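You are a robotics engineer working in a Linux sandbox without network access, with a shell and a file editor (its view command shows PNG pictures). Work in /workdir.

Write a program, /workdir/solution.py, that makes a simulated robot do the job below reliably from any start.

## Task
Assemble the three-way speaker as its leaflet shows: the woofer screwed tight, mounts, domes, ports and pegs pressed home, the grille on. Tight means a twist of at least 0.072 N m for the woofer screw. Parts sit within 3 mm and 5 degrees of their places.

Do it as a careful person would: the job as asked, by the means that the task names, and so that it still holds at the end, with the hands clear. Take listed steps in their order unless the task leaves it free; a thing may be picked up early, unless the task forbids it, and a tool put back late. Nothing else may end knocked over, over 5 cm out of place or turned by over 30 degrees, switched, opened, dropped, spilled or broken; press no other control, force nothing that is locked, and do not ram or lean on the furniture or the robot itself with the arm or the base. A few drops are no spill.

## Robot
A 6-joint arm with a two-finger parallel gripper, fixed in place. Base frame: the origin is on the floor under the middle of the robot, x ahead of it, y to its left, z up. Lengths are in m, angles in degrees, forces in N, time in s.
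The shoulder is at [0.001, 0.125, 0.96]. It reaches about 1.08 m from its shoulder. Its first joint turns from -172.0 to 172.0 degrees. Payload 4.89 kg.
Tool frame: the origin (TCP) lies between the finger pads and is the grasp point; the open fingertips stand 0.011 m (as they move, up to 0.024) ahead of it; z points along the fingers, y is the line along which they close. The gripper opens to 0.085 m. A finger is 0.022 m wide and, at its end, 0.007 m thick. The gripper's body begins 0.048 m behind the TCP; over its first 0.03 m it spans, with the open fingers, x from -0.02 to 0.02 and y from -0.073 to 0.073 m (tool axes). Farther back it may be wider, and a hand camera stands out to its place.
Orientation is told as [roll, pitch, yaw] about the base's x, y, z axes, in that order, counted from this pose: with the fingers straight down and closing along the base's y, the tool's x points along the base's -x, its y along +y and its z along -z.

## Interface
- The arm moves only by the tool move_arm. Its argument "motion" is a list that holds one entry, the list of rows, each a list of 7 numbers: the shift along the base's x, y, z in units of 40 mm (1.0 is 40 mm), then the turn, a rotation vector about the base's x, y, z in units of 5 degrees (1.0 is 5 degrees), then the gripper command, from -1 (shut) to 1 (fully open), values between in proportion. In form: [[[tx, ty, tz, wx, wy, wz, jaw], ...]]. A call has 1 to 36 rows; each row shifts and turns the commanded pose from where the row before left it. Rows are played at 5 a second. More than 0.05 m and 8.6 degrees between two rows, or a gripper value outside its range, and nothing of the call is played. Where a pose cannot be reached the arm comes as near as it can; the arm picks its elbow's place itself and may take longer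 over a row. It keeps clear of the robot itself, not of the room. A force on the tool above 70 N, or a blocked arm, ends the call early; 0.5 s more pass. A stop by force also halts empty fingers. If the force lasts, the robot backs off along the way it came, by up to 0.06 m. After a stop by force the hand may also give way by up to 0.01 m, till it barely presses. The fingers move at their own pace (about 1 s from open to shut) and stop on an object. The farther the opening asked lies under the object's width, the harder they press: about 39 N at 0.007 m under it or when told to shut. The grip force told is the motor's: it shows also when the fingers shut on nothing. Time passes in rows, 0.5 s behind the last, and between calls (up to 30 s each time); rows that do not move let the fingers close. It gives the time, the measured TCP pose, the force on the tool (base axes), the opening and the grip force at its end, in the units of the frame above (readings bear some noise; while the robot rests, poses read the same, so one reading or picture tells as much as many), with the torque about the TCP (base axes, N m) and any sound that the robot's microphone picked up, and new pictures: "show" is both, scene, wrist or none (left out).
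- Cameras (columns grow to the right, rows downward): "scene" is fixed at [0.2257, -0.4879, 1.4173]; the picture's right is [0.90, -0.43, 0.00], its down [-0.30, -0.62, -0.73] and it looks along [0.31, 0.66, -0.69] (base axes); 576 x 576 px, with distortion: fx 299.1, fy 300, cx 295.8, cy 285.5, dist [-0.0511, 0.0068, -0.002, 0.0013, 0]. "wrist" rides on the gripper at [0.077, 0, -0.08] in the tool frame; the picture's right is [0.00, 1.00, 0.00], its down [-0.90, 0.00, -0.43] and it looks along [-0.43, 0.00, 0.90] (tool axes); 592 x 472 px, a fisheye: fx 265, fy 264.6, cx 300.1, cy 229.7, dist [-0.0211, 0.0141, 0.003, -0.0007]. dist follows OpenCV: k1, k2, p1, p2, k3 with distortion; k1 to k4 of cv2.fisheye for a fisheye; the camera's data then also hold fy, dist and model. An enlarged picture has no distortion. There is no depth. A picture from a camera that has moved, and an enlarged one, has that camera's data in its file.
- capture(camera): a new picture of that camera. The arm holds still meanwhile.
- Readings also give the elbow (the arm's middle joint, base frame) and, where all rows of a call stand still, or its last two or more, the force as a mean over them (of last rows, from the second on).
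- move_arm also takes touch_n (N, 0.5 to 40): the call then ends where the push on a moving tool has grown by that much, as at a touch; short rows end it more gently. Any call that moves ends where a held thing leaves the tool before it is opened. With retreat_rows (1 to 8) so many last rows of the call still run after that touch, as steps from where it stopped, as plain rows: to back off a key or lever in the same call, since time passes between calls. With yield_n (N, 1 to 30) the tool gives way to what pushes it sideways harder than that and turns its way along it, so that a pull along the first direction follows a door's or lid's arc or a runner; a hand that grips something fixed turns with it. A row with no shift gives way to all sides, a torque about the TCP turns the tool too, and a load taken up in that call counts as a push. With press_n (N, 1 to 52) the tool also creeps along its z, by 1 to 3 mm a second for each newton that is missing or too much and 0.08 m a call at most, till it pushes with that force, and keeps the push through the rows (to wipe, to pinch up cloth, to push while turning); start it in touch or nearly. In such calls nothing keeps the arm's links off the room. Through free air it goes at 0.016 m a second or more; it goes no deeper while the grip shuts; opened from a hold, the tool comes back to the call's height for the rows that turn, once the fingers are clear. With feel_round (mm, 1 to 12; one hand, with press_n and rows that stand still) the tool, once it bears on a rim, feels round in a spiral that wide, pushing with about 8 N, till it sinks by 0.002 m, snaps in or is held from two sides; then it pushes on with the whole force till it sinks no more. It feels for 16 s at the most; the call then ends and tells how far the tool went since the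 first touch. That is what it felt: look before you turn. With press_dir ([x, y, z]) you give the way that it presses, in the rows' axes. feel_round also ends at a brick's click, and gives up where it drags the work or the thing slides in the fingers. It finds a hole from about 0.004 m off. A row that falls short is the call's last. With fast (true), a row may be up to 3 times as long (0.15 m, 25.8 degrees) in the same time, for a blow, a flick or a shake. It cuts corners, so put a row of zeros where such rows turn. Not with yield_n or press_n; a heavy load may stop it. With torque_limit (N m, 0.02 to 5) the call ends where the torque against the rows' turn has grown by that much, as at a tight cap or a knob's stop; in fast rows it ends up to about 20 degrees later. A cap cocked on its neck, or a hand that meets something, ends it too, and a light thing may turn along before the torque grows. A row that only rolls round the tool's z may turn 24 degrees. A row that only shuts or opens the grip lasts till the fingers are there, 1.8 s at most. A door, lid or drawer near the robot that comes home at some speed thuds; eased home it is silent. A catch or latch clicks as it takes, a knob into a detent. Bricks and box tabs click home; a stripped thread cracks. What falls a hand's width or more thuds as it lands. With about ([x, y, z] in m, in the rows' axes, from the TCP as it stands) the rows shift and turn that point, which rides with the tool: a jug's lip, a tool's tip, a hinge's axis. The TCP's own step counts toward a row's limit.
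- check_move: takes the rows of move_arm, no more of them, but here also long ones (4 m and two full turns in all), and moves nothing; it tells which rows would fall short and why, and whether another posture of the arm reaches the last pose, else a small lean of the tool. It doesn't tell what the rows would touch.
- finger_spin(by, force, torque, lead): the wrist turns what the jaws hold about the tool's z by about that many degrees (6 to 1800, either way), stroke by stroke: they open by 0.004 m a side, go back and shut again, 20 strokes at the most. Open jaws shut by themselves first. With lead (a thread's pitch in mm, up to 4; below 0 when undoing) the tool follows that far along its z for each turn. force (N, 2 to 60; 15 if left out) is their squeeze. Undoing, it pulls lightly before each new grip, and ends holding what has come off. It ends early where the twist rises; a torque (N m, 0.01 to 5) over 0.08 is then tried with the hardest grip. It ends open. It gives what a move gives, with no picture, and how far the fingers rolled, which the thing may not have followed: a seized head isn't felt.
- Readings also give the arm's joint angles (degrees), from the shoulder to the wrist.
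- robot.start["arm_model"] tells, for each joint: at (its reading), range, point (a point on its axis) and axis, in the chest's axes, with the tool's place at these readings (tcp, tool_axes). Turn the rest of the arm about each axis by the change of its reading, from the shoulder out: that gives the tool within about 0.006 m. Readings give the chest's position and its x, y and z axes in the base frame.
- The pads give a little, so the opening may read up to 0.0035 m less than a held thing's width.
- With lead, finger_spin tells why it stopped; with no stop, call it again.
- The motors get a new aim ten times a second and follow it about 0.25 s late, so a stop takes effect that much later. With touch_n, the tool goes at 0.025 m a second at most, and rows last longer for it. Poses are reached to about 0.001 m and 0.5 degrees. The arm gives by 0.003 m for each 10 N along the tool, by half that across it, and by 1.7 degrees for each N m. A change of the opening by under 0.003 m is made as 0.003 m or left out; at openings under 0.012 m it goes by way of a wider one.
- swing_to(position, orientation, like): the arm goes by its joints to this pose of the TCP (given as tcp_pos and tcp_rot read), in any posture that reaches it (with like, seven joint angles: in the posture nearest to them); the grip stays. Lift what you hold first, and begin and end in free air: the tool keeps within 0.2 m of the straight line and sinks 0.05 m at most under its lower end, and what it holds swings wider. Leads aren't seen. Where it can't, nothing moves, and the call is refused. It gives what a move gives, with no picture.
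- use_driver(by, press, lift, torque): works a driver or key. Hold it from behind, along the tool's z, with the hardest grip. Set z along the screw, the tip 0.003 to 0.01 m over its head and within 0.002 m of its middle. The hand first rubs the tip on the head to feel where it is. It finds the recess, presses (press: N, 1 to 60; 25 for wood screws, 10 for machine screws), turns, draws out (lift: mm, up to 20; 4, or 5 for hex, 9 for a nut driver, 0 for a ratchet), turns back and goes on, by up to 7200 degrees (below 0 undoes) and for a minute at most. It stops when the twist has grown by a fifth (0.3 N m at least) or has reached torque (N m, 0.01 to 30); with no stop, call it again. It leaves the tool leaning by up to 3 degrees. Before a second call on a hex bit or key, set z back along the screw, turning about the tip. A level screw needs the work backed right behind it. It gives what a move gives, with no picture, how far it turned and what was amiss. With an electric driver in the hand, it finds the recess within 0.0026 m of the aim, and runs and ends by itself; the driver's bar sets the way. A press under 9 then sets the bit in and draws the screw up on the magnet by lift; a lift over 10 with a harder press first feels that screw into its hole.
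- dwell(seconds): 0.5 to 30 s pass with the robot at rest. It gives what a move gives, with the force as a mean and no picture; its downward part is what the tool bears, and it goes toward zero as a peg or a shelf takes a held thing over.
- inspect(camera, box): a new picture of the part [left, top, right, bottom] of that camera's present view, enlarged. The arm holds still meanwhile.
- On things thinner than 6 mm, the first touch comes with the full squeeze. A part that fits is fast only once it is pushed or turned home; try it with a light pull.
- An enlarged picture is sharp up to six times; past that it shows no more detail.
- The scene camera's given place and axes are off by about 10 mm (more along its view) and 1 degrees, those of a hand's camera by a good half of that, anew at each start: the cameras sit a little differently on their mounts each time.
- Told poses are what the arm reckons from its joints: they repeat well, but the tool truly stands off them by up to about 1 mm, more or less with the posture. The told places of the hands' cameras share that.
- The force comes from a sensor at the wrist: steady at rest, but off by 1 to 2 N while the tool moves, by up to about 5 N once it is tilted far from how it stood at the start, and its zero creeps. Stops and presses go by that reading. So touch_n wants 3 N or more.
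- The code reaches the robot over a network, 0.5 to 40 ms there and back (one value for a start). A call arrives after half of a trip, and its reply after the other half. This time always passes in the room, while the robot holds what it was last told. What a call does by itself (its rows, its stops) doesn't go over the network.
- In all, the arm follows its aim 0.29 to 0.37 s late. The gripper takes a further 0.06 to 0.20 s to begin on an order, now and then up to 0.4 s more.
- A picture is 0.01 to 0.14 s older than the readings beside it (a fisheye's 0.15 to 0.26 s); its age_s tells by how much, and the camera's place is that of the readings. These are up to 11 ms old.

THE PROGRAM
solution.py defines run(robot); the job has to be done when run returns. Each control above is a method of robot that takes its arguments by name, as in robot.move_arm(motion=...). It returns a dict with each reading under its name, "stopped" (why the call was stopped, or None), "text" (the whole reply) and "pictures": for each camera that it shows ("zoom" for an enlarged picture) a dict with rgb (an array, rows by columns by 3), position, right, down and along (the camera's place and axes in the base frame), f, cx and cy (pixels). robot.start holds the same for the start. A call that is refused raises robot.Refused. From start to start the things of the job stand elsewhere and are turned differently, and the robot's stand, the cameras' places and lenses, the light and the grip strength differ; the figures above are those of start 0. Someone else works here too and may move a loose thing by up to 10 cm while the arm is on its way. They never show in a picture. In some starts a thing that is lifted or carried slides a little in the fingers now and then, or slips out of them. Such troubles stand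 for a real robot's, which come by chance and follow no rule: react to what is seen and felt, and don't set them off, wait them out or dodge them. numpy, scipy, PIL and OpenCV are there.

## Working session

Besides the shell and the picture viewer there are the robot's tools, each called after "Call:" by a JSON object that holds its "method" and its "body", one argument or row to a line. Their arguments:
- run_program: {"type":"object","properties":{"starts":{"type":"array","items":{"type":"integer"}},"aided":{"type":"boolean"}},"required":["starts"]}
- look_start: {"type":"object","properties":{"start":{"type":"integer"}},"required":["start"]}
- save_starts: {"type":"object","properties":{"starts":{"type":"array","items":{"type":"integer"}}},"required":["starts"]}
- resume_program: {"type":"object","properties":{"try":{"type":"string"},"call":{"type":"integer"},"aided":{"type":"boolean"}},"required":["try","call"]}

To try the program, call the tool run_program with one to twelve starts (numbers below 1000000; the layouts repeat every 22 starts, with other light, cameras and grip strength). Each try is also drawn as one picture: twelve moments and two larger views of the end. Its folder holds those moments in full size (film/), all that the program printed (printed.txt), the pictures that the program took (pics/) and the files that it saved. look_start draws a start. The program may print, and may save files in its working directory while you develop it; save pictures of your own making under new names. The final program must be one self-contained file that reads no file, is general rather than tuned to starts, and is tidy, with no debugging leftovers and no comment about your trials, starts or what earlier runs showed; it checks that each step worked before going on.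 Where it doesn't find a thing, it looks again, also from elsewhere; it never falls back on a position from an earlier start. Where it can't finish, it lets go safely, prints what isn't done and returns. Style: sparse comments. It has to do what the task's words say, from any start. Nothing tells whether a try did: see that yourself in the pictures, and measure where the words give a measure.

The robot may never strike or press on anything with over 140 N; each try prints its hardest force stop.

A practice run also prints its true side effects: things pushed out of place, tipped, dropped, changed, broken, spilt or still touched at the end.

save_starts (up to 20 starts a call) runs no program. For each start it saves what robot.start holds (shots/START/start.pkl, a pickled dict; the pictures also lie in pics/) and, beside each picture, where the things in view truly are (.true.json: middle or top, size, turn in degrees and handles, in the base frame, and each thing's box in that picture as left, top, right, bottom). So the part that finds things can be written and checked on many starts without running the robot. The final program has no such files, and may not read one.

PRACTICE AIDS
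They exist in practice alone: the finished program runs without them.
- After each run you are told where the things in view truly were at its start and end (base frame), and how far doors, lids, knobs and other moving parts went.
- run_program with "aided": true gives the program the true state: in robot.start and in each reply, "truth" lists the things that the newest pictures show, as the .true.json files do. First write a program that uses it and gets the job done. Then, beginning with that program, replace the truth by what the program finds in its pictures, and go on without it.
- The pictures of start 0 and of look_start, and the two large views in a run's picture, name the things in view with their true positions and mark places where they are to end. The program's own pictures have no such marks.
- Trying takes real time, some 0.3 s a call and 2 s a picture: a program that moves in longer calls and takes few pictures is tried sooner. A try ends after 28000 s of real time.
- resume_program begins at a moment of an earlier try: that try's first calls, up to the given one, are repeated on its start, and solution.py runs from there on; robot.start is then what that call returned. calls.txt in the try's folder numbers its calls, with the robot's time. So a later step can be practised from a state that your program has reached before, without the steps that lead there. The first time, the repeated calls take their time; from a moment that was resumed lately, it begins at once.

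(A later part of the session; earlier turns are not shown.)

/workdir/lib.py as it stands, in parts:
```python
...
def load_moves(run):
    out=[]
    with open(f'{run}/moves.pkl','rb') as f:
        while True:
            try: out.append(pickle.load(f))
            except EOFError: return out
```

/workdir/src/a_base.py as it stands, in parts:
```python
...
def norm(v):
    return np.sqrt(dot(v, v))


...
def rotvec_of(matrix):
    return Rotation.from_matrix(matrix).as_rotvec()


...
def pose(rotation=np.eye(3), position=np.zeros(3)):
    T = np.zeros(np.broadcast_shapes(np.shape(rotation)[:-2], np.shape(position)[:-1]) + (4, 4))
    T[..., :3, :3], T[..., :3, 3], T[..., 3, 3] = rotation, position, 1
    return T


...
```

```bash
cd /workdir && cat > t40.py <<'EOF'
import sys,numpy as np
from lib import *
np.set_printoptions(precision=2,suppress=True,linewidth=200)
M=load_moves(sys.argv[1]); a,b=float(sys.argv[2]),float(sys.argv[3])
prev=None
for m in M:
    if a<=m['t']<=b and prev is not None:
        c=m['chain']
        print(f"{m['t']:.1f} dt {m['t']-prev['t']:.1f} rows {len(c)-1:2d} cmd",(c[-1]-c[0])[:3,3]*1000,'got',(m['T']-prev['T'])[:3,3]*1000,'err',(m['T']-c[-1])[:3,3]*1000,'rot',np.degrees(rotvec_of(m['T'][:3,:3]@c[-1][:3,:3].T)),m['F'],(m['stop'] or '')[:30],m['w'])
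    prev=m
EOF
sed -n 1,60p lib.py | grep -n "def load_moves" -A8; python3 t40.py runs/028_start34 350 445
```

```text
43:def load_moves(run):
44-    out=[]
45-    with open(f'{run}/moves.pkl','rb') as f:
46-        while True:
47-            try: out.append(pickle.load(f))
48-            except EOFError: return out
352.1 dt 2.8 rows  9 cmd [  0.41   0.02 -27.58] got [  1.   -0.1 -24.5] err [ 0.59 -0.12  3.08] rot [ 0.22 -0.04  0.  ] [-0.3, 0.3, 0.7] stopped in row 9: the force on 0.0157
353.1 dt 1.0 rows  2 cmd [-0.59  0.12  1.15] got [ 0.1 -0.2  0.9] err [ 0.69 -0.32 -0.25] rot [ 0.24 -0.14  0.  ] [-0.3, 0.4, 0.3]  0.0157
354.0 dt 0.9 rows  1 cmd [-0.69  0.32  0.25] got [-1.1  0.6  0.1] err [-0.41  0.28 -0.15] rot [-0.22  0.04  0.  ] [-0.1, 0.3, 0.2]  0.0157
354.8 dt 0.8 rows  1 cmd [ 0.41 -0.28  0.15] got [-0.1  0.   0. ] err [-0.51  0.28 -0.15] rot [-0.22  0.04  0.  ] [0.1, 0.3, -0.2]  0.0157
355.6 dt 0.8 rows  1 cmd [ 0.51 -0.28  0.15] got [ 1.  -0.6 -0.2] err [ 0.49 -0.32 -0.35] rot [ 0.32 -0.02  0.1 ] [-0.1, 0.3, -0.1]  0.0157
359.8 dt 4.2 rows 16 cmd [ 0.    0.   -0.75] got [ 0.1  0.6 -0.7] err [ 0.59  0.28 -0.3 ] rot [ 0.44  0.08 -0.1 ] [-0.5, 0.5, 0.1]  0.0087
364.5 dt 4.7 rows 17 cmd [-0.59 -0.28  1.05] got [-0.6 -0.7  1.2] err [-0.01 -0.42  0.15] rot [-0.37  0.21  0.2 ] [-0.4, 0.3, 0.0]  0.0157
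365.3 dt 0.8 rows  1 cmd [ 0.01  0.42 -0.15] got [-0.1  0.1 -0.1] err [-0.11 -0.32  0.05] rot [0.1  0.03 0.2 ] [-0.4, 0.1, -0.1]  0.0157
366.1 dt 0.8 rows  1 cmd [ 0.11  0.32 -0.05] got [0.  0.1 0. ] err [-0.11 -0.22  0.05] rot [ 0.1   0.03 -0.3 ] [-0.1, 0.1, 0.1]  0.0157
366.9 dt 0.8 rows  1 cmd [ 0.11  0.22 -0.05] got [ 0.3  0.8 -0.9] err [ 0.19  0.58 -0.85] rot [0.1  0.03 0.3 ] [-0.6, 0.2, 0.2]  0.0157
370.0 dt 3.1 rows 16 cmd [ 0.    0.   -0.75] got [ 0.1 -0.4 -0.7] err [ 0.29  0.18 -0.8 ] rot [  0.    0.  156.1] [0.2, -0.3, 0.1] stopped in row 10: the torque  0.0087
373.2 dt 3.2 rows 10 cmd [-0.29 -0.18  1.55] got [-0.5  0.   1.5] err [-0.21  0.18 -0.05] rot [-0.12  0.07  0.2 ] [-0.5, 0.0, -0.3]  0.0157
374.0 dt 0.8 rows  1 cmd [ 0.21 -0.18  0.05] got [ 0.1 -0.4  0. ] err [-0.11 -0.22 -0.05] rot [ 0.34 -0.12 -0.2 ] [0.0, 0.1, -0.2]  0.0157
374.8 dt 0.8 rows  1 cmd [0.11 0.22 0.05] got [0.2 0.2 0.4] err [ 0.09 -0.02  0.35] rot [-0.12  0.07 -0.2 ] [-0.5, 0.1, -0.6]  0.0157
375.6 dt 0.8 rows  1 cmd [-0.09  0.02 -0.35] got [0.2 0.1 0.1] err [0.29 0.08 0.45] rot [-0.12  0.07  0.3 ] [-0.4, -0.2, -0.2]  0.0157
380.6 dt 5.0 rows 16 cmd [ 0.    0.   -0.75] got [ 0.  -0.1 -1.5] err [ 0.29 -0.02 -0.3 ] rot [0.  0.  0.2] [-0.3, 0.2, 0.1]  0.0087
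384.9 dt 4.3 rows 17 cmd [-0.29  0.02  1.05] got [0.2 0.1 0.5] err [ 0.49  0.08 -0.55] rot [-0.25  0.14  0.3 ] [-0.6, 0.1, -0.4]  0.0157
385.7 dt 0.8 rows  1 cmd [-0.49 -0.08  0.55] got [-1.  -0.7  0.8] err [-0.51 -0.62  0.25] rot [ 0.19  0.05 -0.2 ] [-0.2, 0.2, 0.0]  0.0157
386.5 dt 0.8 rows  1 cmd [ 0.51  0.62 -0.25] got [0.5 0.9 0. ] err [-0.01  0.28  0.25] rot [ 0.19  0.05 -0.2 ] [-0.2, 0.0, -0.2]  0.0157
387.4 dt 0.9 rows  1 cmd [ 0.01 -0.28 -0.25] got [-0.1  0.1  0. ] err [-0.11  0.38  0.25] rot [-0.46 -0.23  0.4 ] [-0.1, 0.1, -0.3]  0.0157
391.6 dt 4.2 rows 16 cmd [ 0.    0.   -0.75] got [-0.4 -0.4 -1.7] err [-0.51 -0.02 -0.7 ] rot [-0.1 -0.2 -0. ] [-0.7, 0.0, 0.1]  0.0093
395.9 dt 4.3 rows 17 cmd [0.51 0.02 1.45] got [0.9 0.4 1. ] err [ 0.39  0.38 -0.45] rot [-0.22  0.04  0.1 ] [-0.1, 0.4, -0.2]  0.0157
396.7 dt 0.8 rows  1 cmd [-0.39 -0.38  0.45] got [-0.4 -1.1  0.1] err [-0.01 -0.72 -0.35] rot [ 0.22 -0.04  0.2 ] [-0.2, 0.5, -0.2]  0.0157
397.5 dt 0.8 rows  1 cmd [0.01 0.72 0.35] got [0.5 1.  1.3] err [0.49 0.28 0.95] rot [ 0.03 -0.1  -0.1 ] [0.0, -0.2, 0.0]  0.0157
398.4 dt 0.9 rows  1 cmd [-0.49 -0.28 -0.95] got [-1.1 -0.5 -0.9] err [-0.61 -0.22  0.05] rot [-0.22  0.05 -0.3 ] [-0.7, 0.2, 0.0]  0.0157
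403.4 dt 5.0 rows 16 cmd [ 0.    0.   -0.75] got [ 0.   0.  -1.1] err [-0.61 -0.22 -0.3 ] rot [-0.2  0.1 -0.3] [-1.2, 0.1, 3.3]  0.0087
407.6 dt 4.2 rows 17 cmd [0.61 0.22 1.05] got [0.8 0.6 0.2] err [ 0.19  0.38 -0.85] rot [-0.19 -0.05  0.4 ] [-0.4, 0.1, -0.2]  0.0157
408.4 dt 0.8 rows  1 cmd [-0.19 -0.38  0.85] got [-0.4 -1.   0.8] err [-0.21 -0.62 -0.05] rot [ 0.37 -0.21 -0.3 ] [-0.5, 0.3, -0.2]  0.0157
409.2 dt 0.8 rows  1 cmd [0.21 0.62 0.05] got [0.7 1.1 0.3] err [0.49 0.48 0.25] rot [-0.07 -0.12  0.2 ] [-0.1, 0.1, 0.0]  0.0157
410.1 dt 0.9 rows  1 cmd [-0.49 -0.48 -0.25] got [-1.5 -0.5 -0.3] err [-1.01 -0.02 -0.05] rot [-0.07 -0.12  0.2 ] [-0.4, 0.2, 0.1]  0.0157
414.5 dt 4.4 rows 16 cmd [ 0.    0.   -0.75] got [ 0.1 -0.2 -0.6] err [-0.91 -0.22  0.1 ] rot [-0.32  0.26  0.  ] [0.2, -0.1, 1.6]  0.0087
418.7 dt 4.2 rows 17 cmd [0.91 0.22 0.65] got [ 1.1  0.2 -0.3] err [ 0.19 -0.02 -0.95] rot [ 0.37 -0.21  0.2 ] [-0.2, -0.1, -0.4]  0.0165
419.6 dt 0.9 rows  1 cmd [-0.19  0.02  0.95] got [0.2 0.5 1.4] err [0.39 0.48 0.45] rot [-0.1  -0.03  0.1 ] [-0.7, 0.3, -0.1]  0.0165
420.4 dt 0.8 rows  1 cmd [-0.39 -0.48 -0.45] got [-0.5 -0.9 -0.6] err [-0.11 -0.42 -0.15] rot [-0.1  -0.03 -0.5 ] [-0.7, 0.4, 0.0]  0.0165
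421.2 dt 0.8 rows  1 cmd [0.11 0.42 0.15] got [-0.2 -0.2  0.5] err [-0.31 -0.62  0.35] rot [-0.1  -0.03  0.1 ] [-0.6, 0.7, 0.0]  0.0165
425.8 dt 4.6 rows 16 cmd [ 0.    0.   -0.75] got [ 0.5  1.  -1.1] err [0.19 0.38 0.  ] rot [-0.22  0.05 24.3 ] [-1.2, 0.0, -0.4] stopped in row 16: the torque  0.0087
429.9 dt 4.1 rows 16 cmd [-0.19 -0.38  0.08] got [-0.1 -0.3 -0.1] err [ 0.09  0.08 -0.18] rot [0.17 0.15 0.6 ] [-0.7, 0.2, -0.2]  0.0165
433.3 dt 3.4 rows 10 cmd [ 0.    0.   -0.08] got [-0.1 -0.2  0. ] err [-0.01 -0.12 -0.1 ] rot [ 0.39 -0.11 11.4 ] [-0.2, 0.3, 0.3] stopped in row 9: the torque g 0.0087
434.9 dt 1.6 rows  4 cmd [0.01 0.12 0.18] got [0.3 0.3 0.4] err [0.29 0.18 0.22] rot [0.  0.  0.4] [-0.1, 0.1, -0.2]  0.0165
435.8 dt 0.9 rows  1 cmd [-0.29 -0.18 -0.22] got [-0.3 -0.4 -0.2] err [-0.01 -0.22  0.02] rot [ 0.   0.  -0.2] [-0.1, 0.4, -0.3]  0.0165
440.4 dt 4.6 rows 10 cmd [ 0.    0.   -0.08] got [ 0.   0.1 -0.1] err [-0.01 -0.12  0.  ] rot [0.04 0.09 0.2 ] [-0.4, 0.3, -0.2] stopped in row 10: the torque  0.0087
442.0 dt 1.6 rows  4 cmd [0.01 0.12 0.08] got [0.  0.1 0.2] err [-0.01 -0.02  0.12] rot [0.  0.  0.2] [-0.2, 0.7, -0.2]  0.0157
443.8 dt 1.8 rows 10 cmd [ 0.    0.   -0.08] got [0.  0.1 0. ] err [-0.01  0.08  0.2 ] rot [ 0.   0.  29.6] [-0.2, 0.5, -0.4] stopped in row 4: the torque g 0.0087
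```

```bash
cd /workdir && cut -c1-175 runs/028_start34/log.txt | grep -v cand | awk '$1>830' | grep -v "move {'torque" | grep -v checkpoint | head -150
```

```text
 830.1   606 stroke 1 of 36 0.08 stopped in row 3: the torque grew by the amount asked; the c 0.0087 clear 0.6 M [-0.1, -0.11, -0.03] F [-0.9, 0.6, 0.4] None
 835.6   612 stroke 2 of 36 0.115 stopped in row 4: the torque grew by the amount asked; the c 0.0087 clear 0.1 M [0.03, -0.09, -0.04] F [-0.4, -0.3, 0.3] None
 841.1   616 stroke 4 of 36 0.08 stopped in row 4: the torque grew by the amount asked; the c 0.0087 clear 1.1 M [-0.07, -0.05, -0.06] F [-0.3, 0.5, -0.2] None
 843.4   619    #19 register cabinet q 0.93 d [ 0.21 -0.04  0.64] rot [0.   0.   0.01]
 843.4   619    #20 sight screw q 0.78 d [-0.12  0.11 -1.26] rot [-0.03 -0.11  0.  ] [ 0.04  0.14 -1.26]
 843.4   619 ===== midrange mount home
 843.4   621 plan midrange mount direct True cost 0.36/0.97 grasp 0.25 w 60/71 lean 0>0 r 0.52>0.79 z 765.3
 850.4   624    #21 examine midrange mount q 0.88 d [ 0.34 -0.15  0.  ] rot [0. 0. 0.]
 856.7   626 grip midrange mount width 0.0592 miss [-0.67  0.24  1.08] left 0 air 36.93
 863.0   632    #22 regauge midrange mount q 0.85 d [-0.13  0.41 -1.02] rot [ 0.07 -0.02 -0.  ]
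 863.0   632    #23 register cabinet q 0.98 d [-0.56  0.15 -0.31] rot [0.   0.   0.06]
 864.2   634    #24 regauge midrange mount q 0.89 d [-0.01  0.08 -0.07] rot [ 0.07  0.03 -0.  ]
 864.2   634    #25 register cabinet q 0.98 d [ 0.16  0.03 -0.22] rot [-0.   -0.   -0.07]
 870.0   639 insert midrange mount left 0 of 31 off [-0.17  0.1   0.2 ] [0.1, 0.1, 0.0]
 872.3   641    #26 register cabinet q 0.98 d [ 0.1   0.02 -0.4 ] rot [0.   0.   0.02]
 872.3   641    #27 sight midrange mount q 0.96 d [-0.1   0.28 -1.77] rot [-0.08 -0.13 -0.  ] [0.18 0.19 0.23]
 875.1   643    #28 register cabinet q 0.98 d [ 0.01 -0.11  0.39] rot [0.   0.   0.01]
 879.2   646    move {'press_n': 36, 'press_dir': [0, 0, -1]} |  | snap F [-4.0, -3.8, 36.8] err [ 0.8  0.1 -1.3]
 879.2   646 press midrange mount snap True off [ 0.55 -0.55  0.02] 0.0441 [-4.0, -3.8, 36.8]
 880.0   647    move {} | stopped in row 1: the held thing left the tool |  F [0.0, 0.7, -0.7] err [ -1.     0.1  -19.43]
 880.0   647 ===== tweeter mount home
 880.0   648 plan tweeter mount direct True cost 0.51/1.04 grasp 0.40 w 44/55 lean 0>0 r 0.54>0.86 z 774.8
 885.7   651    #29 examine tweeter mount q 0.91 d [-0.05 -0.03 -0.  ] rot [ 0.  0. -0.]
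 891.8   654 grip tweeter mount width 0.0441 miss [ 0.24 -0.48  0.16] left 0 air 26.28
 896.9   658    #30 regauge tweeter mount q 0.9 d [-0.13  0.03 -1.02] rot [-0.18 -0.13  0.  ]
 896.9   658    #31 register cabinet q 0.98 d [-0.25 -0.13 -0.15] rot [0.   0.   0.09]
 898.1   659    #32 regauge tweeter mount q 0.9 d [-0.01  0.1  -0.18] rot [ 0.01 -0.01 -0.  ]
 898.1   659    #33 register cabinet q 1 d [ 0.24 -0.08 -0.04] rot [0.   0.   0.06]
 902.2   662    move {'touch_n': 6} | stopped in row 2: touch |  F [-0.1, 0.3, -0.3] err [ 0.09  0.49 18.64]
 902.2   662 insert tweeter mount left 18.64 of 21 off [ 0.09  0.49 18.64] [-0.1, 0.3, -0.3]
 902.2   663    #34 regauge tweeter mount q 0.91 d [-0.19 -0.64  0.56] rot [-0.97  0.45  0.  ]
 902.2   663    #35 register cabinet q 1 d [-0.2  -0.14 -1.22] rot [-0.   -0.   -0.02]
 902.2   663 rim -0.7411 [ 0.03 -0.22 23.26]
 903.3   664    #36 regauge tweeter mount q 0.88 d [ 0.16  0.51 -0.35] rot [ 0.67 -0.49 -0.  ]
 903.3   665    #37 register cabinet q 0.99 d [0.34 0.2  1.03] rot [0.   0.   0.02]
 908.7   668 insert tweeter mount left 0 of 21 off [0.12 0.56 0.23] [-0.6, 0.6, 0.0]
 910.9   671    #38 register cabinet q 0.99 d [-0.32  0.35  0.39] rot [-0.   -0.   -0.02]
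 910.9   671    #39 sight tweeter mount q 0.97 d [ 0.13  0.43 -1.34] rot [-0.46  0.14 -0.  ] [0.31 0.09 0.66]
 914.0   673    #40 register cabinet q 1 d [ 0.04 -0.26 -0.27] rot [-0.   -0.   -0.03]
 918.0   677    move {'press_n': 36, 'press_dir': [0, 0, -1]} |  | snap F [-6.1, -3.0, 36.5] err [ 0.2 -0.3 -1.4]
 918.0   677 press tweeter mount snap True off [ 0.58 -0.18  0.4 ] 0.0293 [-6.1, -3.0, 36.5]
 918.8   677    move {} | stopped in row 1: the held thing left the tool |  F [-0.6, 0.9, -0.2] err [ -0.5    0.4  -19.96]
 918.8   677 ===== midrange dome home
 918.8   678 plan midrange dome direct True cost 0.34/0.68 grasp 0.25 w 56/67 lean 0>0 r 0.74>0.79 z 778.5
 924.3   681    #41 examine midrange dome q 0.51 d [ 0.3   0.06 -0.  ] rot [ 0.  0. -0.]
 930.5   683 grip midrange dome width 0.056 miss [-0.07  0.37  0.01] left 0 air 29.4
 934.9   687    #42 regauge midrange dome q 0.83 d [-0.15 -0.3  -0.9 ] rot [-0.09  0.18 -0.  ]
 934.9   687    #43 register cabinet q 0.97 d [0.11 0.09 0.53] rot [-0.  -0.  -0.1]
 936.1   688    #44 regauge midrange dome q 0.85 d [-0.06  0.02 -0.04] rot [0.01 0.07 0.  ]
 936.1   688    #45 register cabinet q 0.98 d [-0.12 -0.07 -0.33] rot [0. 0. 0.]
 941.6   692 insert midrange dome left 0 of 23 off [ 0.38 -0.26  0.16] [0.0, 0.7, -1.7]
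 943.8   694    #46 register cabinet q 0.97 d [-0.    0.11  0.05] rot [-0.   -0.   -0.02]
 943.8   694    #47 sight midrange dome q 0.8 d [ 0.24 -0.03 -0.48] rot [-0.37  0.38  0.  ] [-0.05 -0.18  1.52]
 946.7   696    #48 register cabinet q 0.98 d [ 0.18 -0.04  0.12] rot [0. 0. 0.]
 950.8   699    move {'press_n': 36, 'press_dir': [0, 0, -1]} |  | snap F [-5.8, -4.2, 35.1] err [ 0.6 -0.3 -1.6]
 950.8   699 press midrange dome snap True off [ 0.36 -0.05 -0.2 ] 0.0391 [-5.8, -4.2, 35.1]
 951.6   700    move {} | stopped in row 1: the held thing left the tool |  F [-0.2, 0.8, 0.0] err [ -0.3    0.2  -20.02]
 951.6   700 ===== tweeter dome home
 951.6   701 plan tweeter dome direct True cost 0.31/0.69 grasp 0.25 w 40/51 lean 0>0 r 0.78>0.86 z 788.9
 957.3   703    #49 examine tweeter dome q 0.74 d [-0.25 -0.1   0.  ] rot [0. 0. 0.]
 963.4   706 grip tweeter dome width 0.0397 miss [-0.24 -0.53  0.29] left 0 air 18.48
 968.9   709    #50 regauge tweeter dome q 0.89 d [ 0.01 -0.25 -0.04] rot [ 0.03 -0.23  0.  ]
 968.9   710    #51 register cabinet q 0.93 d [-0.12 -0.08 -0.05] rot [0.   0.   0.04]
 970.0   711    #52 regauge tweeter dome q 0.91 d [ 0.02 -0.08  0.05] rot [ 0.04 -0.11  0.  ]
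 970.0   711    #53 register cabinet q 0.95 d [ 0.02  0.07 -0.2 ] rot [-0. -0. -0.]
 974.0   714    move {'touch_n': 6} | stopped in row 3: touch |  F [-0.3, 0.5, -1.2] err [ 0.44  0.24 11.91]
 974.0   714 insert tweeter dome left 11.91 of 13 off [ 0.44  0.24 11.91] [-0.3, 0.5, -1.2]
 974.0   715    #54 regauge tweeter dome q 0.93 d [ 0.14 -0.37  0.41] rot [-0.46 -0.13  0.01]
 974.0   715    #55 register cabinet q 0.93 d [-0.21 -0.11 -0.23] rot [0.   0.   0.02]
 974.0   715 rim -0.6557 [ 0.07 -0.32 15.34]
 975.2   716    #56 regauge tweeter dome q 0.95 d [-0.04  0.15 -0.14] rot [ 0.28  0.07 -0.01]
 975.2   716    #57 register cabinet q 0.94 d [ 0.43 -0.05  0.27] rot [-0.   -0.   -0.02]
 980.2   720 insert tweeter dome left 0 of 13 off [ 0.01 -0.22  0.04] [-0.4, 0.3, -0.6]
 982.3   722    #58 register cabinet q 0.95 d [-0.26 -0.04  0.14] rot [0.   0.   0.02]
 982.3   722    #59 sight tweeter dome q 0.89 d [ 0.02 -0.17 -0.58] rot [ 0.28  0.25 -0.  ] [-0.11 -0.04  1.42]
 985.1   724    #60 register cabinet q 0.94 d [ 0.07 -0.1  -0.13] rot [-0.   -0.   -0.03]
 989.3   727    move {'press_n': 36, 'press_dir': [0, 0, -1]} |  | snap F [-3.8, -3.2, 36.4] err [ 0.4 -0.1 -1.4]
 989.3   727 press tweeter dome snap True off [0.74 0.65 0.29] 0.0261 [-3.8, -3.2, 36.4]
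 990.1   727 ===== port 1 home
 990.1   730 plan port direct True cost 1.03/2.86 grasp 0.40 w 35/46 lean 32>53 r 0.63>0.81 z 762.7
 998.0   733    #61 examine port q 0.88 d [-0.27 -0.02 -0.  ] rot [ 0.   -0.    0.29]
1003.8   735 grip port width 0.0348 miss [ 0.09  0.08 -0.35] left 0 air 10.17
1010.5   740    #62 regauge port q 0.95 d [ 0.68  0.17 -0.39] rot [ 0.2  -0.72 -0.  ]
1010.5   740    #63 register cabinet q 0.93 d [0.65 0.68 0.07] rot [0.   0.   0.09]
1011.7   741    #64 regauge port q 0.93 d [ 0.2  -0.02 -0.1 ] rot [-0.11  0.34 -0.  ]
1011.7   741    #65 register cabinet q 0.92 d [0.17 0.1  0.03] rot [0.   0.   0.04]
1015.7   744    move {'touch_n': 6} | stopped in row 2: touch |  F [-0.1, 1.2, 2.5] err [ 0.15 -0.84 31.63]
1015.7   744 insert port left 31.63 of 33 off [ 0.15 -0.84 31.63] [-0.1, 1.2, 2.5]
1015.7   745    #66 regauge port q 0.95 d [ 0.37 -0.02  0.  ] rot [-0.08 -0.06 -0.  ]
1015.7   745    #67 register cabinet q 0.91 d [-0.26 -0.19 -0.04] rot [0.   0.   0.04]
1015.7   745 rim -1.186 [ 0.21 -0.5  43.81]
1016.8   747    #68 regauge port q 0.9 d [ 0.1  -0.04 -0.16] rot [-0.1   0.28  0.  ]
1016.8   747    #69 register cabinet q 0.92 d [ 0.18  0.04 -0.09] rot [-0.   -0.   -0.01]
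1020.8   749    move {'touch_n': 6} | stopped in row 2: touch |  F [-0.7, 0.7, 2.4] err [-0.13  0.28 31.37]
1020.8   749 insert port left 31.37 of 33 off [-0.13  0.28 31.37] [-0.7, 0.7, 2.4]
1020.8   750    #70 regauge port q 0.9 d [ 0.53  0.02 -0.05] rot [ 0.05 -0.56  0.  ]
1020.8   750    #71 register cabinet q 0.93 d [ 0.03 -0.12 -1.08] rot [0.   0.   0.07]
1020.8   750 rim -0.5329 [ 0.48 -1.23 44.47]
1022.0   752    #72 regauge port q 0.93 d [ 0.07 -0.03 -0.  ] rot [-0.05  0.18 -0.  ]
1022.0   752    #73 register cabinet q 0.9 d [0.31 0.04 1.13] rot [-0.   -0.   -0.08]
1027.8   757 insert port left 0 of 33 off [0.6  0.04 0.65] [-0.4, 0.5, 2.1]
1030.0   759    #74 register cabinet q 0.92 d [-0.33  0.01  0.13] rot [0.   0.   0.04]
1030.0   759    #75 sight port q 0.99 d [ 0.17  0.03 -0.77] rot [-0.1  -0.05 -0.  ] [ 0.09 -0.17  1.23]
1035.0   762    #76 register cabinet q 0.94 d [-0.48  0.1   0.01] rot [-0.   -0.   -0.07]
1039.2   765    move {'press_n': 36, 'press_dir': [0, 0, -1]} |  | snap F [-6.2, -1.2, 36.3] err [-0.1  0.5 -1.1]
1039.2   765 press port snap True off [0.48 0.5  0.02] 0.0203 [-6.2, -1.2, 36.3]
1040.0   766 ===== port 2 home
1040.0   770 plan port direct False cost 0.59/2.42 grasp 0.00 w 35/46 lean 6>6 r 0.68>0.77 z 734.1
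1049.7   774    #77 examine port q 0.83 d [0.55 0.46 0.  ] rot [-0.   -0.   -0.13]
1053.7   776    move {'touch_n': 4} | stopped in row 8: touch |  F [-0.8, 1.4, 0.9] err [0.36 0.27 5.75]
1054.7   777 plan port direct True cost 1.20/3.05 grasp 0.40 w 35/46 lean 32>52 r 0.68>0.85 z 762.8
1058.5   779    #78 examine port q 0.92 d [-0.43 -0.41 -0.  ] rot [ 0.   -0.    0.04]
1062.7   781    move {'touch_n': 4} | stopped in row 10: touch |  F [0.6, -1.8, 1.5] err [0.15 0.48 2.71]
1064.1   781 grip port width 0.0348 miss [ 1.67  0.41 -2.15] left 2.706 air 10.17
1071.8   787    #79 regauge port q 0.94 d [-0.32  0.7  -0.52] rot [0.75 0.45 0.  ]
1071.8   787    #80 register cabinet q 0.92 d [-0.23 -0.32  0.05] rot [-0.   -0.   -0.03]
1073.0   788    #81 regauge port q 0.94 d [-0.01  0.17 -0.12] rot [-0.32 -0.21  0.  ]
1073.0   788    #82 register cabinet q 0.89 d [0.36 0.11 0.07] rot [-0.   -0.   -0.02]
1078.8   792 insert port left 0 of 33 off [-0.06  0.24  0.07] [0.3, -3.4, 2.0]
1081.1   794    #83 register cabinet q 0.83 d [-0.09 -0.24 -0.21] rot [-0.   -0.   -0.05]
1081.1   794    #84 sight port q 0.95 d [-0.44  0.03 -1.12] rot [ 0.13 -0.24 -0.  ] [-0.11  0.33  0.88]
1086.1   797    #85 register cabinet q 0.94 d [-0.34 -0.03  0.08] rot [-0. -0. -0.]
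1090.2   802    move {'press_n': 36, 'press_dir': [0, 0, -1]} |  | snap F [-6.3, -0.6, 37.3] err [ 0.6  0.6 -1.3]
1090.2   802 press port snap True off [0.43 0.67 0.19] 0.0209 [-6.3, -0.6, 37.3]
1091.0   803 ===== peg 1 home
1091.0   804 plan peg direct True cost 1.15/2.44 grasp 0.50 w 14/25 lean 23>67 r 0.45>0.86 z 788.8
1097.3   808    #86 examine peg q 0.84 d [-0.19 -0.14  0.  ] rot [-0.   -0.    0.07]
1103.2   810 grip peg width 0.0139 miss [ 0.32 -0.19  0.18] left 0 air 1.541
1110.0   817    #87 regauge peg q 0.8 d [ 0.14  0.13 -0.23] rot [-0.55 -0.65 -0.  ]
1110.0   817    #88 register cabinet q 0.97 d [ 0.05  0.58 -0.02] rot [0.   0.   0.01]
1111.3   820    #89 regauge peg q 0.81 d [ 0.03 -0.01 -0.  ] rot [-0.12 -0.2   0.  ]
1111.3   820    #90 register cabinet q 0.9 d [-0.03 -0.08 -0.08] rot [-0. -0. -0.]
1116.0   828    move {'touch_n': 6} | stopped in row 7: touch |  F [-0.4, 1.7, 3.6] err [-0.45 -0.45  6.66]
1116.0   828 insert peg left 6.663 of 7 off [-0.45 -0.45  6.66] [-0.4, 1.7, 3.6]
1116.0   829    #91 regauge peg q 0.84 d [ 0.03 -0.01 -0.04] rot [ 0.01 -0.04 -0.  ]
1116.0   830    #92 register cabinet q 0.19 d [-0.    0.03  0.35] rot [-0.   -0.   -0.01]
1116.0   830    #93 register cabinet q 0.35 d [-0.13 -0.5  -0.06] rot [-0.   -0.   -0.08]
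1125.3   839    #94 regauge peg q 0.8 d [0.03 0.01 0.03] rot [ 0.1 -0.1 -0. ]
1125.3   839    #95 register cabinet q 0.88 d [-0.02  0.46 -0.6 ] rot [0.   0.   0.01]
1126.7   842    #96 regauge peg q 0.81 d [ 0.02 -0.03  0.02] rot [-0.04 -0.17  0.  ]
1126.7   842    #97 register cabinet q 0.85 d [ 0.01 -0.01 -0.18] rot [-0. -0. -0.]
1131.4   848    move {'touch_n': 6} | stopped in row 7: touch |  F [-0.7, 1.3, 3.9] err [0.04 0.22 6.84]
1131.4   848 insert peg left 6.838 of 7 off [0.04 0.22 6.84] [-0.7, 1.3, 3.9]
1131.4   849    #98 regauge peg q 0.79 d [ 0.02 -0.01 -0.  ] rot [0.14 0.32 0.  ]
1131.4   849    #99 register cabinet q 0.46 d [-0.09 -0.28  0.31] rot [0.   0.   0.02]
1131.4   849    #100 register cabinet q 0.48 d [-0.14 -0.51  0.35] rot [0.   0.   0.08]
1140.8   858    #101 regauge peg q 0.79 d [0.04 0.02 0.02] rot [ 0.03 -0.12 -0.  ]
1140.8   859    #102 register cabinet q 0.97 d [-0.23 -0.15 -0.13] rot [0.   0.   0.04]
1142.1   861    #103 regauge peg q 0.82 d [ 0.02 -0.03  0.01] rot [-0.   -0.06  0.  ]
1142.1   861    #104 register cabinet q 0.86 d [ 0.03  0.07 -0.02] rot [-0.   -0.   -0.01]
```

```bash
cd /workdir && python3 - <<'EOF'
import pickle,numpy as np
np.set_printoptions(precision=2,suppress=True,linewidth=200)
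s=pickle.load(open('runs/028_start34/state00.pkl','rb'))
b=np.array(s['biases'])*1000; print(len(b)); print(b[-40:].T); print(b[1:].std(0))
from lib import *
M=load_moves('runs/028_start34')
# hypothesis: rows go on from the aim
E=[]
for a,b,c in zip(M,M[1:],M[2:]):
    if not a['stop'] and not b['stop'] and not c['stop'] and len(b['chain'])==2 and len(c['chain'])==2:
        E.append([(b['T']-b['chain'][-1])[:3,3]*1000,(c['T']-c['chain'][-1])[:3,3]*1000])
E=np.array(E); print(len(E),E.std(0),[np.corrcoef(E[:,0,k],E[:,1,k])[0,1] for k in range(3)])
EOF
cut -c1-175 runs/028_start34/log.txt | grep -v cand | awk '$1>1142' | grep -v "move {'torque" | grep -v checkpoint | head -150
```

```text
245
[[-0.47 -0.71 -0.47 -0.47 -0.13 -0.13 -0.77 -0.77 -0.68 -0.68 -0.6  -0.38 -0.38 -0.44 -0.44 -0.62 -0.62 -0.34 -0.34 -0.66 -0.66 -0.3  -0.61 -0.71 -0.66 -0.66 -0.61 -0.61 -0.84 -0.84 -0.72 -0.72
  -0.49 -0.48 -0.43 -0.48 -0.39 -0.47 -0.64 -0.31]
 [-0.14  0.34  0.14  0.14  0.15  0.15  0.26  0.27 -0.07 -0.08  0.06 -0.15 -0.15 -0.12 -0.2   0.    0.1  -0.08 -0.09 -0.05 -0.05  0.25  0.1   0.12  0.12  0.12  0.17  0.17 -0.08 -0.08 -0.05 -0.05
  -0.11 -0.11 -0.17 -0.01 -0.02 -0.17 -0.03 -0.31]
 [-0.46 -0.56 -0.65 -0.65 -0.49 -0.38 -0.71 -0.71 -0.52 -0.51 -0.56 -0.55 -0.55 -0.66 -0.66 -0.79 -0.79 -0.5  -0.5  -0.67 -0.67 -0.5  -0.72 -0.4  -0.62 -0.62 -0.41 -0.41 -0.56 -0.55 -0.69 -0.69
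  -0.58 -0.56 -0.71 -0.61 -0.63 -0.52 -0.7  -0.47]]
[0.15 0.16 0.15]
129 [[0.4145 0.3902 0.3801]
 [0.4302 0.4017 0.4251]] [np.float64(-0.4282431815114963), np.float64(-0.48081412452495703), np.float64(-0.3879271342942931)]
1142.1   861    #103 regauge peg q 0.82 d [ 0.02 -0.03  0.01] rot [-0.   -0.06  0.  ]
1142.1   861    #104 register cabinet q 0.86 d [ 0.03  0.07 -0.02] rot [-0.   -0.   -0.01]
1146.0   866    move {'touch_n': 6} | stopped in row 7: touch |  F [-0.4, 1.6, 3.9] err [-0.38 -0.04  6.76]
1146.0   866 insert peg left 6.761 of 7 off [-0.38 -0.04  6.76] [-0.4, 1.6, 3.9]
1146.0   868    #105 regauge peg q 0.77 d [ 0.04  0.01 -0.12] rot [-0.23 -0.52  0.  ]
1146.0   868    #106 register cabinet q 0.06 d [-0.02  0.15  1.35] rot [-0. -0. -0.]
1146.0   868    #107 register cabinet q 0.19 d [-2.64 -3.    1.2 ] rot [0.   0.   0.05]
1155.3   878    #108 regauge peg q 0.84 d [ 0.   -0.01  0.12] rot [0.26 0.46 0.  ]
1155.3   879    #109 register cabinet q 0.86 d [ 0.02  0.49 -0.57] rot [0.   0.   0.03]
1156.6   881    #110 regauge peg q 0.83 d [ 0.03 -0.02  0.01] rot [-0.05 -0.03  0.  ]
1156.6   881    #111 register cabinet q 0.82 d [ 0.04  0.12 -0.22] rot [-0.   -0.   -0.01]
1161.3   887    move {'touch_n': 6} | stopped in row 7: touch |  F [-0.6, 1.2, 4.0] err [-0.55 -0.69  6.92]
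1161.3   887 insert peg left 6.922 of 7 off [-0.55 -0.69  6.92] [-0.6, 1.2, 4.0]
1161.3   889    #112 regauge peg q 0.83 d [ 0.03 -0.   -0.07] rot [-0.03  0.   -0.  ]
1161.3   889    #113 register cabinet q 0.36 d [0.1  0.21 0.11] rot [-0.   -0.   -0.01]
1161.3   889    #114 register cabinet q 0.34 d [0.59 0.2  0.13] rot [-0.   -0.   -0.08]
1170.5   897    #115 regauge peg q 0.83 d [ 0.02 -0.    0.06] rot [0.09 0.14 0.  ]
1170.5   897    #116 register cabinet q 0.92 d [ 0.02  0.39 -0.47] rot [0.   0.   0.01]
1171.8   900    #117 regauge peg q 0.84 d [ 0.03 -0.01  0.02] rot [-0.05 -0.13  0.  ]
1171.8   900    #118 register cabinet q 0.9 d [0.03 0.11 0.01] rot [-0. -0. -0.]
1176.6   906    move {'touch_n': 6} | stopped in row 8: touch |  F [-0.8, 1.6, 4.3] err [0.13 0.53 6.85]
1176.6   906 insert peg left 6.851 of 7 off [0.13 0.53 6.85] [-0.8, 1.6, 4.3]
1176.6   907    #119 regauge peg q 0.81 d [ 0.02 -0.02 -0.07] rot [-0.01 -0.03  0.  ]
1176.6   907    #120 register cabinet q 0.41 d [-0.1 -0.3  0.1] rot [0.   0.   0.01]
1176.6   907    #121 register cabinet q 0.47 d [-0.21 -1.16  0.12] rot [-0.   -0.   -0.03]
1185.9   916    #122 regauge peg q 0.8 d [ 0.1   0.04 -0.19] rot [ 0.47 -0.01  0.  ]
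1185.9   916    #123 register cabinet q 0.91 d [-0.1   0.3  -0.54] rot [0.   0.   0.03]
1187.2   919    #124 regauge peg q 0.84 d [ 0.03 -0.01  0.02] rot [-0.08  0.01  0.  ]
1187.2   919    #125 register cabinet q 0.81 d [0.04 0.14 0.04] rot [-0.   -0.   -0.01]
1192.3   925 insert peg left 0 of 7 off [ 0.74 -0.38  2.69] [0.3, 1.3, 8.1]
1195.0   928    #126 register cabinet q 0.81 d [ 0.07 -0.24  0.18] rot [-0.   -0.   -0.03]
1195.0   928    #127 sight peg q 0.88 d [ 0.42 -0.13  3.63] rot [ 0.06 -0.3   0.  ] [ 0.21 -0.52  5.63]
1201.6   932    #128 register cabinet q 0.8 d [ 0.3  -0.52  0.13] rot [0.   0.   0.03]
1206.2   935    move {'press_n': 36, 'press_dir': [0, 0, -1]} |  | snap F [-4.6, -4.2, 36.0] err [ 0.5  0.1 -6.8]
1206.2   935 press peg snap True off [ 0.61  0.42 -0.6 ] 0.0093 [-4.6, -4.2, 36.0]
1207.0   936 ===== peg 2 home
1207.0   937 plan peg direct True cost 1.06/2.38 grasp 0.50 w 14/25 lean 23>67 r 0.62>0.62 z 788.9
1211.8   939    #129 examine peg q 0.86 d [-0.27  0.09 -0.  ] rot [ 0.    0.   -0.07]
1217.6   942 grip peg width 0.0139 miss [-0.24  0.01 -0.22] left 0 air 1.541
1224.5   947    #130 regauge peg q 0.83 d [0.12 0.12 0.04] rot [-0.44 -0.58 -0.  ]
1224.5   947    #131 register cabinet q 0.67 d [0.84 0.45 0.02] rot [-0.   -0.   -0.04]
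1225.8   950    #132 regauge peg q 0.83 d [ 0.04 -0.    0.01] rot [ 0.03  0.04 -0.  ]
1225.8   950    #133 register cabinet q 0.66 d [ 0.11 -0.13  0.2 ] rot [0.   0.   0.02]
1231.2   956 insert peg left 0 of 7 off [-0.1  -0.24  2.01] [-0.5, 1.3, 8.3]
1233.9   960    #134 register cabinet q 0.71 d [ 0.12 -0.39 -0.34] rot [-0.   -0.   -0.11]
1233.9   960    #135 sight peg q 0.93 d [-0.15 -0.19  3.2 ] rot [-0.13 -0.62 -0.  ] [-0.14 -0.25  5.2 ]
1239.7   963    #136 register cabinet q 0.86 d [-0.67  0.08  0.21] rot [0.   0.   0.07]
1245.0   968    move {'press_n': 36, 'press_dir': [0, 0, -1]} |  | snap F [-6.7, -0.6, 36.7] err [ 0.7 -0.3 -6.1]
1245.0   968 press peg snap True off [ 1.17  0.78 -0.48] 0.0087 [-6.7, -0.6, 36.7]
1245.8   969 ===== peg 3 home
1245.8   969 plan peg direct True cost 1.15/2.54 grasp 0.50 w 14/25 lean 22>68 r 0.56>0.68 z 788.9
1250.9   972    #137 examine peg q 0.82 d [ 0.35  0.32 -0.  ] rot [-0.    0.    0.13]
1256.7   974 grip peg width 0.0139 miss [ 0.27 -0.16  0.32] left 0 air 1.541
1263.8   980    #138 regauge peg q 0.81 d [ 0.05  0.11 -0.09] rot [-0.31 -0.6   0.  ]
1263.8   980    #139 register cabinet q 0.6 d [0.19 0.58 0.06] rot [-0.   -0.   -0.01]
1265.1   984    #140 regauge peg q 0.8 d [0.04 0.1  0.01] rot [ 0.11 -0.1  -0.  ]
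1265.1   984    #141 register cabinet q 0.63 d [ 0.02  0.17 -0.18] rot [-0.   -0.   -0.01]
1270.3   991 insert peg left 0 of 7 off [ 0.16 -0.44  2.08] [-0.5, 0.1, 9.2]
1273.0   994    #142 register cabinet q 0.72 d [-0.12 -0.03 -0.21] rot [-0.   -0.   -0.07]
1273.0   994    #143 sight peg q 0.84 d [ 0.3  -0.54  3.28] rot [-0.13 -0.81  0.  ] [-0.13 -0.88  5.28]
1278.3   997    #144 register cabinet q 0.85 d [ 0.02 -0.7   0.2 ] rot [0.   0.   0.04]
1283.6  1002    move {'press_n': 36, 'press_dir': [0, 0, -1]} |  | snap F [-5.8, -1.6, 35.8] err [ 1.5  0.5 -6.1]
1283.6  1002 press peg snap True off [ 1.46  0.42 -0.38] 0.0081 [-5.8, -1.6, 35.8]
1284.4  1003 ===== peg 4 home
1288.1  1005    #145 examine peg q 0.92 d [0.05 0.05 0.59] rot [ 0.1  -0.19 -0.09]
1288.1  1007 plan peg direct False cost 0.88/2.46 grasp 0.40 w 14/25 lean 0>0 r 0.85>0.63 z 728.2
1293.3  1009    #146 examine peg q 0.85 d [ 0.16  0.2  -0.29] rot [ 0.07 -0.14  0.03]
1298.8  1011 grip peg width 0.0139 miss [ 0.12  0.07 -0.11] left 0 air 14.1
1307.1  1016    move {'touch_n': 4} | stopped in row 9: touch |  F [-0.6, -0.2, -0.1] err [0.08 0.3  0.62]
1309.5  1017 plan peg direct True cost 1.22/1.90 grasp 0.50 w 14/25 lean 45>45 r 0.63>0.91 z 788.8
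1312.1  1019    #147 examine peg q 0.7 d [3.58 4.38 0.  ] rot [-0.   -0.    0.03]
1312.1  1019 plan peg direct True cost 1.14/1.81 grasp 0.50 w 14/25 lean 45>45 r 0.63>0.91 z 788.8
1313.9  1020    #148 examine peg q 0.68 d [ 0.12  0.04 -0.  ] rot [0. 0. 0.]
1319.5  1022 grip peg width 0.0136 miss [ 0.05 -0.11 -0.02] left 0 air 2.568
1327.0  1029    #149 regauge peg q 0.72 d [-0.15  0.27 -0.12] rot [ 2.17 -2.19  0.  ]
1327.0  1029    #150 register cabinet q 1 d [-0.49  0.25 -0.2 ] rot [0.   0.   0.09]
1328.3  1033    #151 regauge peg q 0.68 d [0.05 0.01 0.02] rot [ 0.24 -0.43  0.  ]
1328.3  1033    #152 register cabinet q 0.97 d [ 0.18 -0.23  0.07] rot [-0. -0. -0.]
1333.7  1040    move {'touch_n': 6} | stopped in row 9: touch |  F [-0.7, -1.4, 2.5] err [-0.27 -0.25  2.91]
1333.7  1040 insert peg left 2.913 of 7 off [-0.27 -0.25  2.91] [-0.7, -1.4, 2.5]
1335.9  1043    #153 register cabinet q 0.97 d [-0.04 -0.18 -0.08] rot [0.   0.   0.01]
1335.9  1043    #154 sight peg q 0.42 d [ 0.26  0.12 -0.11] rot [ 0.14  0.32 -0.  ] [0.22 0.01 1.89]
1341.8  1047    #155 register cabinet q 0.93 d [0.34 0.11 0.03] rot [0.   0.   0.02]
1341.8  1047    #156 sight peg q 0.43 d [ 0.53  0.47 -0.44] rot [-0.62  0.26  0.  ] [ 0.39 -0.23  1.56]
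1348.6  1051    #157 register cabinet q 0.9 d [-0.09 -0.06 -0.04] rot [-0. -0. -0.]
1351.3  1053    move {'touch_n': 6} | stopped in row 6: touch |  F [-0.4, 0.2, 1.4] err [0.63 0.53 4.01]
1353.3  1056    move {'press_n': 36, 'press_dir': [0, 0, -1]} |  | snap F [-7.1, -4.3, 32.8] err [ 0.2 -0.4 -5.8]
1353.3  1056 press peg snap True off [ 0.83  0.13 -0.23] 0.0093 [-7.1, -4.3, 32.8]
1354.2  1057 ===== grille home
1354.2  1057 plan grille direct True cost 0.55/0.67 grasp 0.25 w 38/49 lean 0>0 r 0.83>0.77 z 825.6
1360.5  1060    #158 examine grille q 0.93 d [0.49 0.03 0.  ] rot [ 0.    0.   -0.01]
1366.8  1063 grip grille width 0.0377 miss [ 0.27 -0.08  0.37] left 0 air 3.291
1374.1  1068    #159 regauge grille q 0.94 d [-0.05 -0.03 -0.34] rot [-0.37  0.3  -0.11]
1374.1  1068    #160 register cabinet q 0.91 d [-0.29  0.02  0.07] rot [0.   0.   0.01]
1375.2  1069    #161 regauge grille q 0.95 d [-0.04  0.02 -0.03] rot [ 0.01 -0.02 -0.01]
1375.2  1069    #162 register cabinet q 0.87 d [ 0.16 -0.35 -0.15] rot [-0.   -0.   -0.07]
1380.5  1074    move {'touch_n': 6} | stopped in row 10: touch |  F [-0.3, 0.5, 0.4] err [0.27 0.57 6.6 ]
1380.5  1074 insert grille left 6.6 of 11 off [0.27 0.57 5.6 ] [-0.3, 0.5, 0.4]
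1383.1  1077    #163 register cabinet q 0.91 d [-0.13  0.24  0.16] rot [0.   0.   0.01]
1383.1  1077    #164 sight grille q 0.96 d [ 0.39  0.19 -1.88] rot [-0.13 -0.1   0.06] [ 0.37 -0.24  0.12]
1386.0  1078    #165 register cabinet q 0.88 d [ 0.1  -0.09  0.11] rot [0. 0. 0.]
1390.1  1084 press grille snap False off [-0.26  0.34 -0.14] 0.022 [-2.5, -1.2, 14.4]
1390.9  1086    #166 register cabinet q 0.89 d [-0.08 -0.17  0.11] rot [0. 0. 0.]
1390.9  1086    #167 sight grille q 0.94 d [-0.11  0.18 -0.1 ] rot [-0.05  0.03  0.04] [ 0.45 -0.04 -0.1 ]
```

```bash
cd /workdir && cat > t41.py <<'EOF'
import sys,numpy as np
from lib import *
np.set_printoptions(precision=2,suppress=True,linewidth=200)
for run in sys.argv[1:]:
    M=load_moves(run); seqs=[]; aim=None
    for m in M:
        c=m['chain']
        if m['stop'] or 'press_n' in m['guards'] or aim is None or len(c)>37:
            aim=m['T'].copy(); seqs.append([]); continue
        aim=pose(c[-1][:3,:3]@c[0][:3,:3].T@aim[:3,:3],aim[:3,3]+c[-1][:3,3]-c[0][:3,3])
        seqs[-1].append(np.r_[m['t'],len(c)-1,norm(c[-1][:3,3]-c[0][:3,3])*1000,(m['T']-aim)[:3,3]*1000,np.degrees(rotvec_of(m['T'][:3,:3]@aim[:3,:3].T)),m['w']*1000])
    seqs.sort(key=len)
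    for s in seqs[-2:]: print(np.array(s)); print()
    R=np.vstack([np.array(s)[:,3:9]-np.array(s)[:,3:9].mean(0) for s in seqs if len(s)>6]); print('std',R.std(0))
    print('first after stop',np.array([s[0][3:9] for s in seqs if len(s)]).std(0),'mean of run',np.array([np.array(s)[:,3:9].mean(0) for s in seqs if len(s)>6]).std(0))
EOF
python3 t41.py runs/028_start34
```

```text
[[573.6    2.     1.37   0.28   0.05  -0.05   0.09   0.11  -0.1   15.7 ]
 [574.5    1.     0.29   0.66   0.     0.     0.19   0.13  -0.2   15.7 ]
 [575.3    1.     0.39   0.15  -0.24  -0.15   0.04  -0.3    0.2   15.7 ]
 [576.1    1.     0.59  -0.37  -0.39  -0.5    0.13  -0.19   0.1   15.7 ]
 [580.7   16.     0.75  -0.47  -0.49  -0.25   0.    -0.    -0.     8.7 ]
 [585.1   17.     1.08   0.01  -0.34  -1.3    0.1    0.01   0.1   15.7 ]
 [585.9    1.     1.17   0.49  -0.19  -0.95   0.2    0.03   0.1   15.7 ]
 [586.7    1.     0.61  -0.43  -0.74  -0.7    0.31  -0.06   0.1   15.7 ]
 [587.5    1.     1.1   -0.15  -0.58  -0.55   0.41  -0.05   0.1   15.7 ]
 [592.5   16.     0.75   0.15  -0.78  -0.5    0.09   0.05  -0.4    8.7 ]
 [596.8   17.     0.8   -0.16  -0.53  -1.75  -0.2   -0.03   0.1   15.7 ]
 [597.6    1.     1.31  -0.58  -0.38  -1.8    0.03  -0.2   -0.    15.7 ]
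 [598.4    1.     0.45  -0.    -0.73  -2.05   0.25  -0.37  -0.1   15.7 ]
 [599.2    1.     0.72  -0.32  -0.97  -1.1   -0.04  -0.41  -0.2   15.7 ]
 [603.9   16.     0.75  -0.12  -1.07  -1.25   0.     0.    -0.5    8.7 ]
 [608.1   17.     0.37  -0.54  -0.62  -2.4    0.02  -0.1    0.1   16.5 ]
 [608.9    1.     1.3   -0.15  -0.57  -2.35   0.04  -0.3    0.2   16.5 ]
 [609.7    1.     0.39  -0.17  -0.62  -2.5    0.3    0.04  -0.2   16.5 ]
 [614.8   16.     0.75   0.13  -0.62  -2.15   0.     0.    -0.4    8.7 ]
 [619.    17.     0.62  -0.09  -0.87  -3.2   -0.1    0.09  -0.1   15.7 ]
 [619.8    1.     1.1   -0.31  -1.01  -3.25  -0.12   0.19   0.    15.7 ]
 [620.8    1.     0.27  -0.43  -1.16  -3.1    0.16  -0.38   0.1   15.7 ]
 [621.6    1.     0.24  -0.55  -1.21  -3.25   0.15  -0.28   0.2   15.7 ]
 [626.6   16.     0.75  -0.55  -1.31  -2.9    0.14  -0.03  -0.1    8.7 ]
 [630.8   17.     0.58  -0.26  -1.06  -3.75  -0.09  -0.01   0.    16.5 ]
 [631.7    1.     0.93  -0.58  -1.41  -3.3    0.22  -0.07   0.    16.5 ]
 [632.6    1.     0.65  -0.2   -0.75  -3.95   0.01   0.     0.    16.5 ]
 [633.5    1.     1.    -0.22  -1.1   -3.5   -0.2    0.08   0.    16.5 ]
 [637.7   16.     0.75  -0.42  -1.    -3.45   0.06  -0.08  -0.5    8.7 ]
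 [641.9   17.     0.41  -0.24  -1.25  -4.5   -0.09  -0.01   0.1   15.7 ]
 [642.7    1.     1.09  -0.25  -1.4   -4.65   0.32  -0.06   0.    15.7 ]]

[[748.3    2.     1.26  -0.43   0.09  -0.15  -0.19  -0.13  -0.1   16.5 ]
 [749.2    1.     0.46   0.05  -0.01  -0.3   -0.37  -0.25  -0.2   16.5 ]
 [750.     1.     0.51  -0.18   0.18  -0.35  -0.32   0.16  -0.3   16.5 ]
 [750.8    1.     0.3   -0.41   0.28  -0.4    0.01  -0.1   -0.4   16.5 ]
 [755.4   16.     0.75  -0.51  -0.02  -0.25  -0.31  -0.06  -0.1    8.7 ]
 [759.8   17.     0.76  -0.13  -0.13  -1.1   -0.21   0.07  -0.2   15.7 ]
 [760.6    1.     0.93  -0.16  -0.14  -0.85  -0.11   0.09  -0.2   15.7 ]
 [761.4    1.     0.25  -0.08  -0.14  -0.7   -0.01   0.1   -0.2   15.7 ]
 [766.4   16.     0.75   0.22  -0.14  -0.85  -0.19   0.12  -0.2    8.7 ]
 [770.8   17.     0.84  -0.21  -0.05  -1.3   -0.21   0.07   0.1   15.7 ]
 [771.7    1.     0.63  -0.64  -0.05  -1.85  -0.39  -0.05  -0.2   15.7 ]
 [772.5    1.     0.7   -0.26  -0.16  -1.6   -0.06  -0.31  -0.    15.7 ]
 [773.3    1.     0.46  -0.69  -0.06  -1.05  -0.01   0.1   -0.3   15.7 ]
 [778.3   16.     0.75  -0.59  -0.16  -0.7   -0.27   0.08  -0.4    8.7 ]
 [783.1   17.     0.36  -0.42   0.33  -1.85  -0.22   0.17  -0.2   15.7 ]
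 [783.9    1.     1.26  -0.64  -0.08  -1.8   -0.32   0.16  -0.    15.7 ]
 [784.7    1.     0.47  -0.57   0.42  -1.85   0.1    0.01  -0.2   15.7 ]
 [785.5    1.     0.5   -0.9   -0.19  -2.     0.     0.     0.    15.7 ]
 [789.8   16.     0.75  -1.     0.11  -1.85   0.     0.    -0.1    8.7 ]
 [794.4   17.     0.92  -0.42  -0.09  -2.5   -0.19  -0.03   0.    16.5 ]
 [795.2    1.     0.89  -0.95  -0.3   -2.45  -0.29  -0.04  -0.1   16.5 ]
 [796.1    1.     0.57  -0.27   0.39  -2.6   -0.39  -0.05  -0.2   16.5 ]
 [796.9    1.     0.98  -0.     0.09  -2.35  -0.06  -0.31  -0.3   16.5 ]
 [801.3   16.     0.75  -0.6    0.09  -2.4   -0.03  -0.13  -0.4    8.7 ]
 [805.9   17.     0.71  -0.63  -0.12  -3.25  -0.11   0.08   0.1   15.7 ]
 [806.8    1.     0.87  -0.65  -0.52  -3.3   -0.12   0.18   0.    15.7 ]
 [807.6    1.     0.41  -0.28   0.17  -3.25  -0.28  -0.14  -0.1   15.7 ]
 [808.4    1.     0.79  -0.51  -0.04  -3.3   -0.29  -0.04  -0.2   15.7 ]
 [813.4   16.     0.75  -0.41   0.06  -3.25  -0.26  -0.15  -0.4    8.7 ]
 [817.6   17.     0.77  -0.93  -0.04  -4.4   -0.24   0.27   0.    16.5 ]
 [818.5    1.     1.27  -0.56  -0.45  -4.65  -0.31   0.06  -0.2   16.5 ]
 [819.3    1.     0.61  -0.99   0.25  -3.7   -0.38  -0.15  -0.4   16.5 ]
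 [820.1    1.     1.25  -0.61  -0.16  -3.75  -0.32   0.16  -0.1   16.5 ]]

std [0.29 0.29 0.71 0.16 0.14 0.15]
first after stop [0.32 0.25 6.45 0.11 0.16 0.18] mean of run [0.38 0.33 7.98 0.1  0.15 0.12]
```

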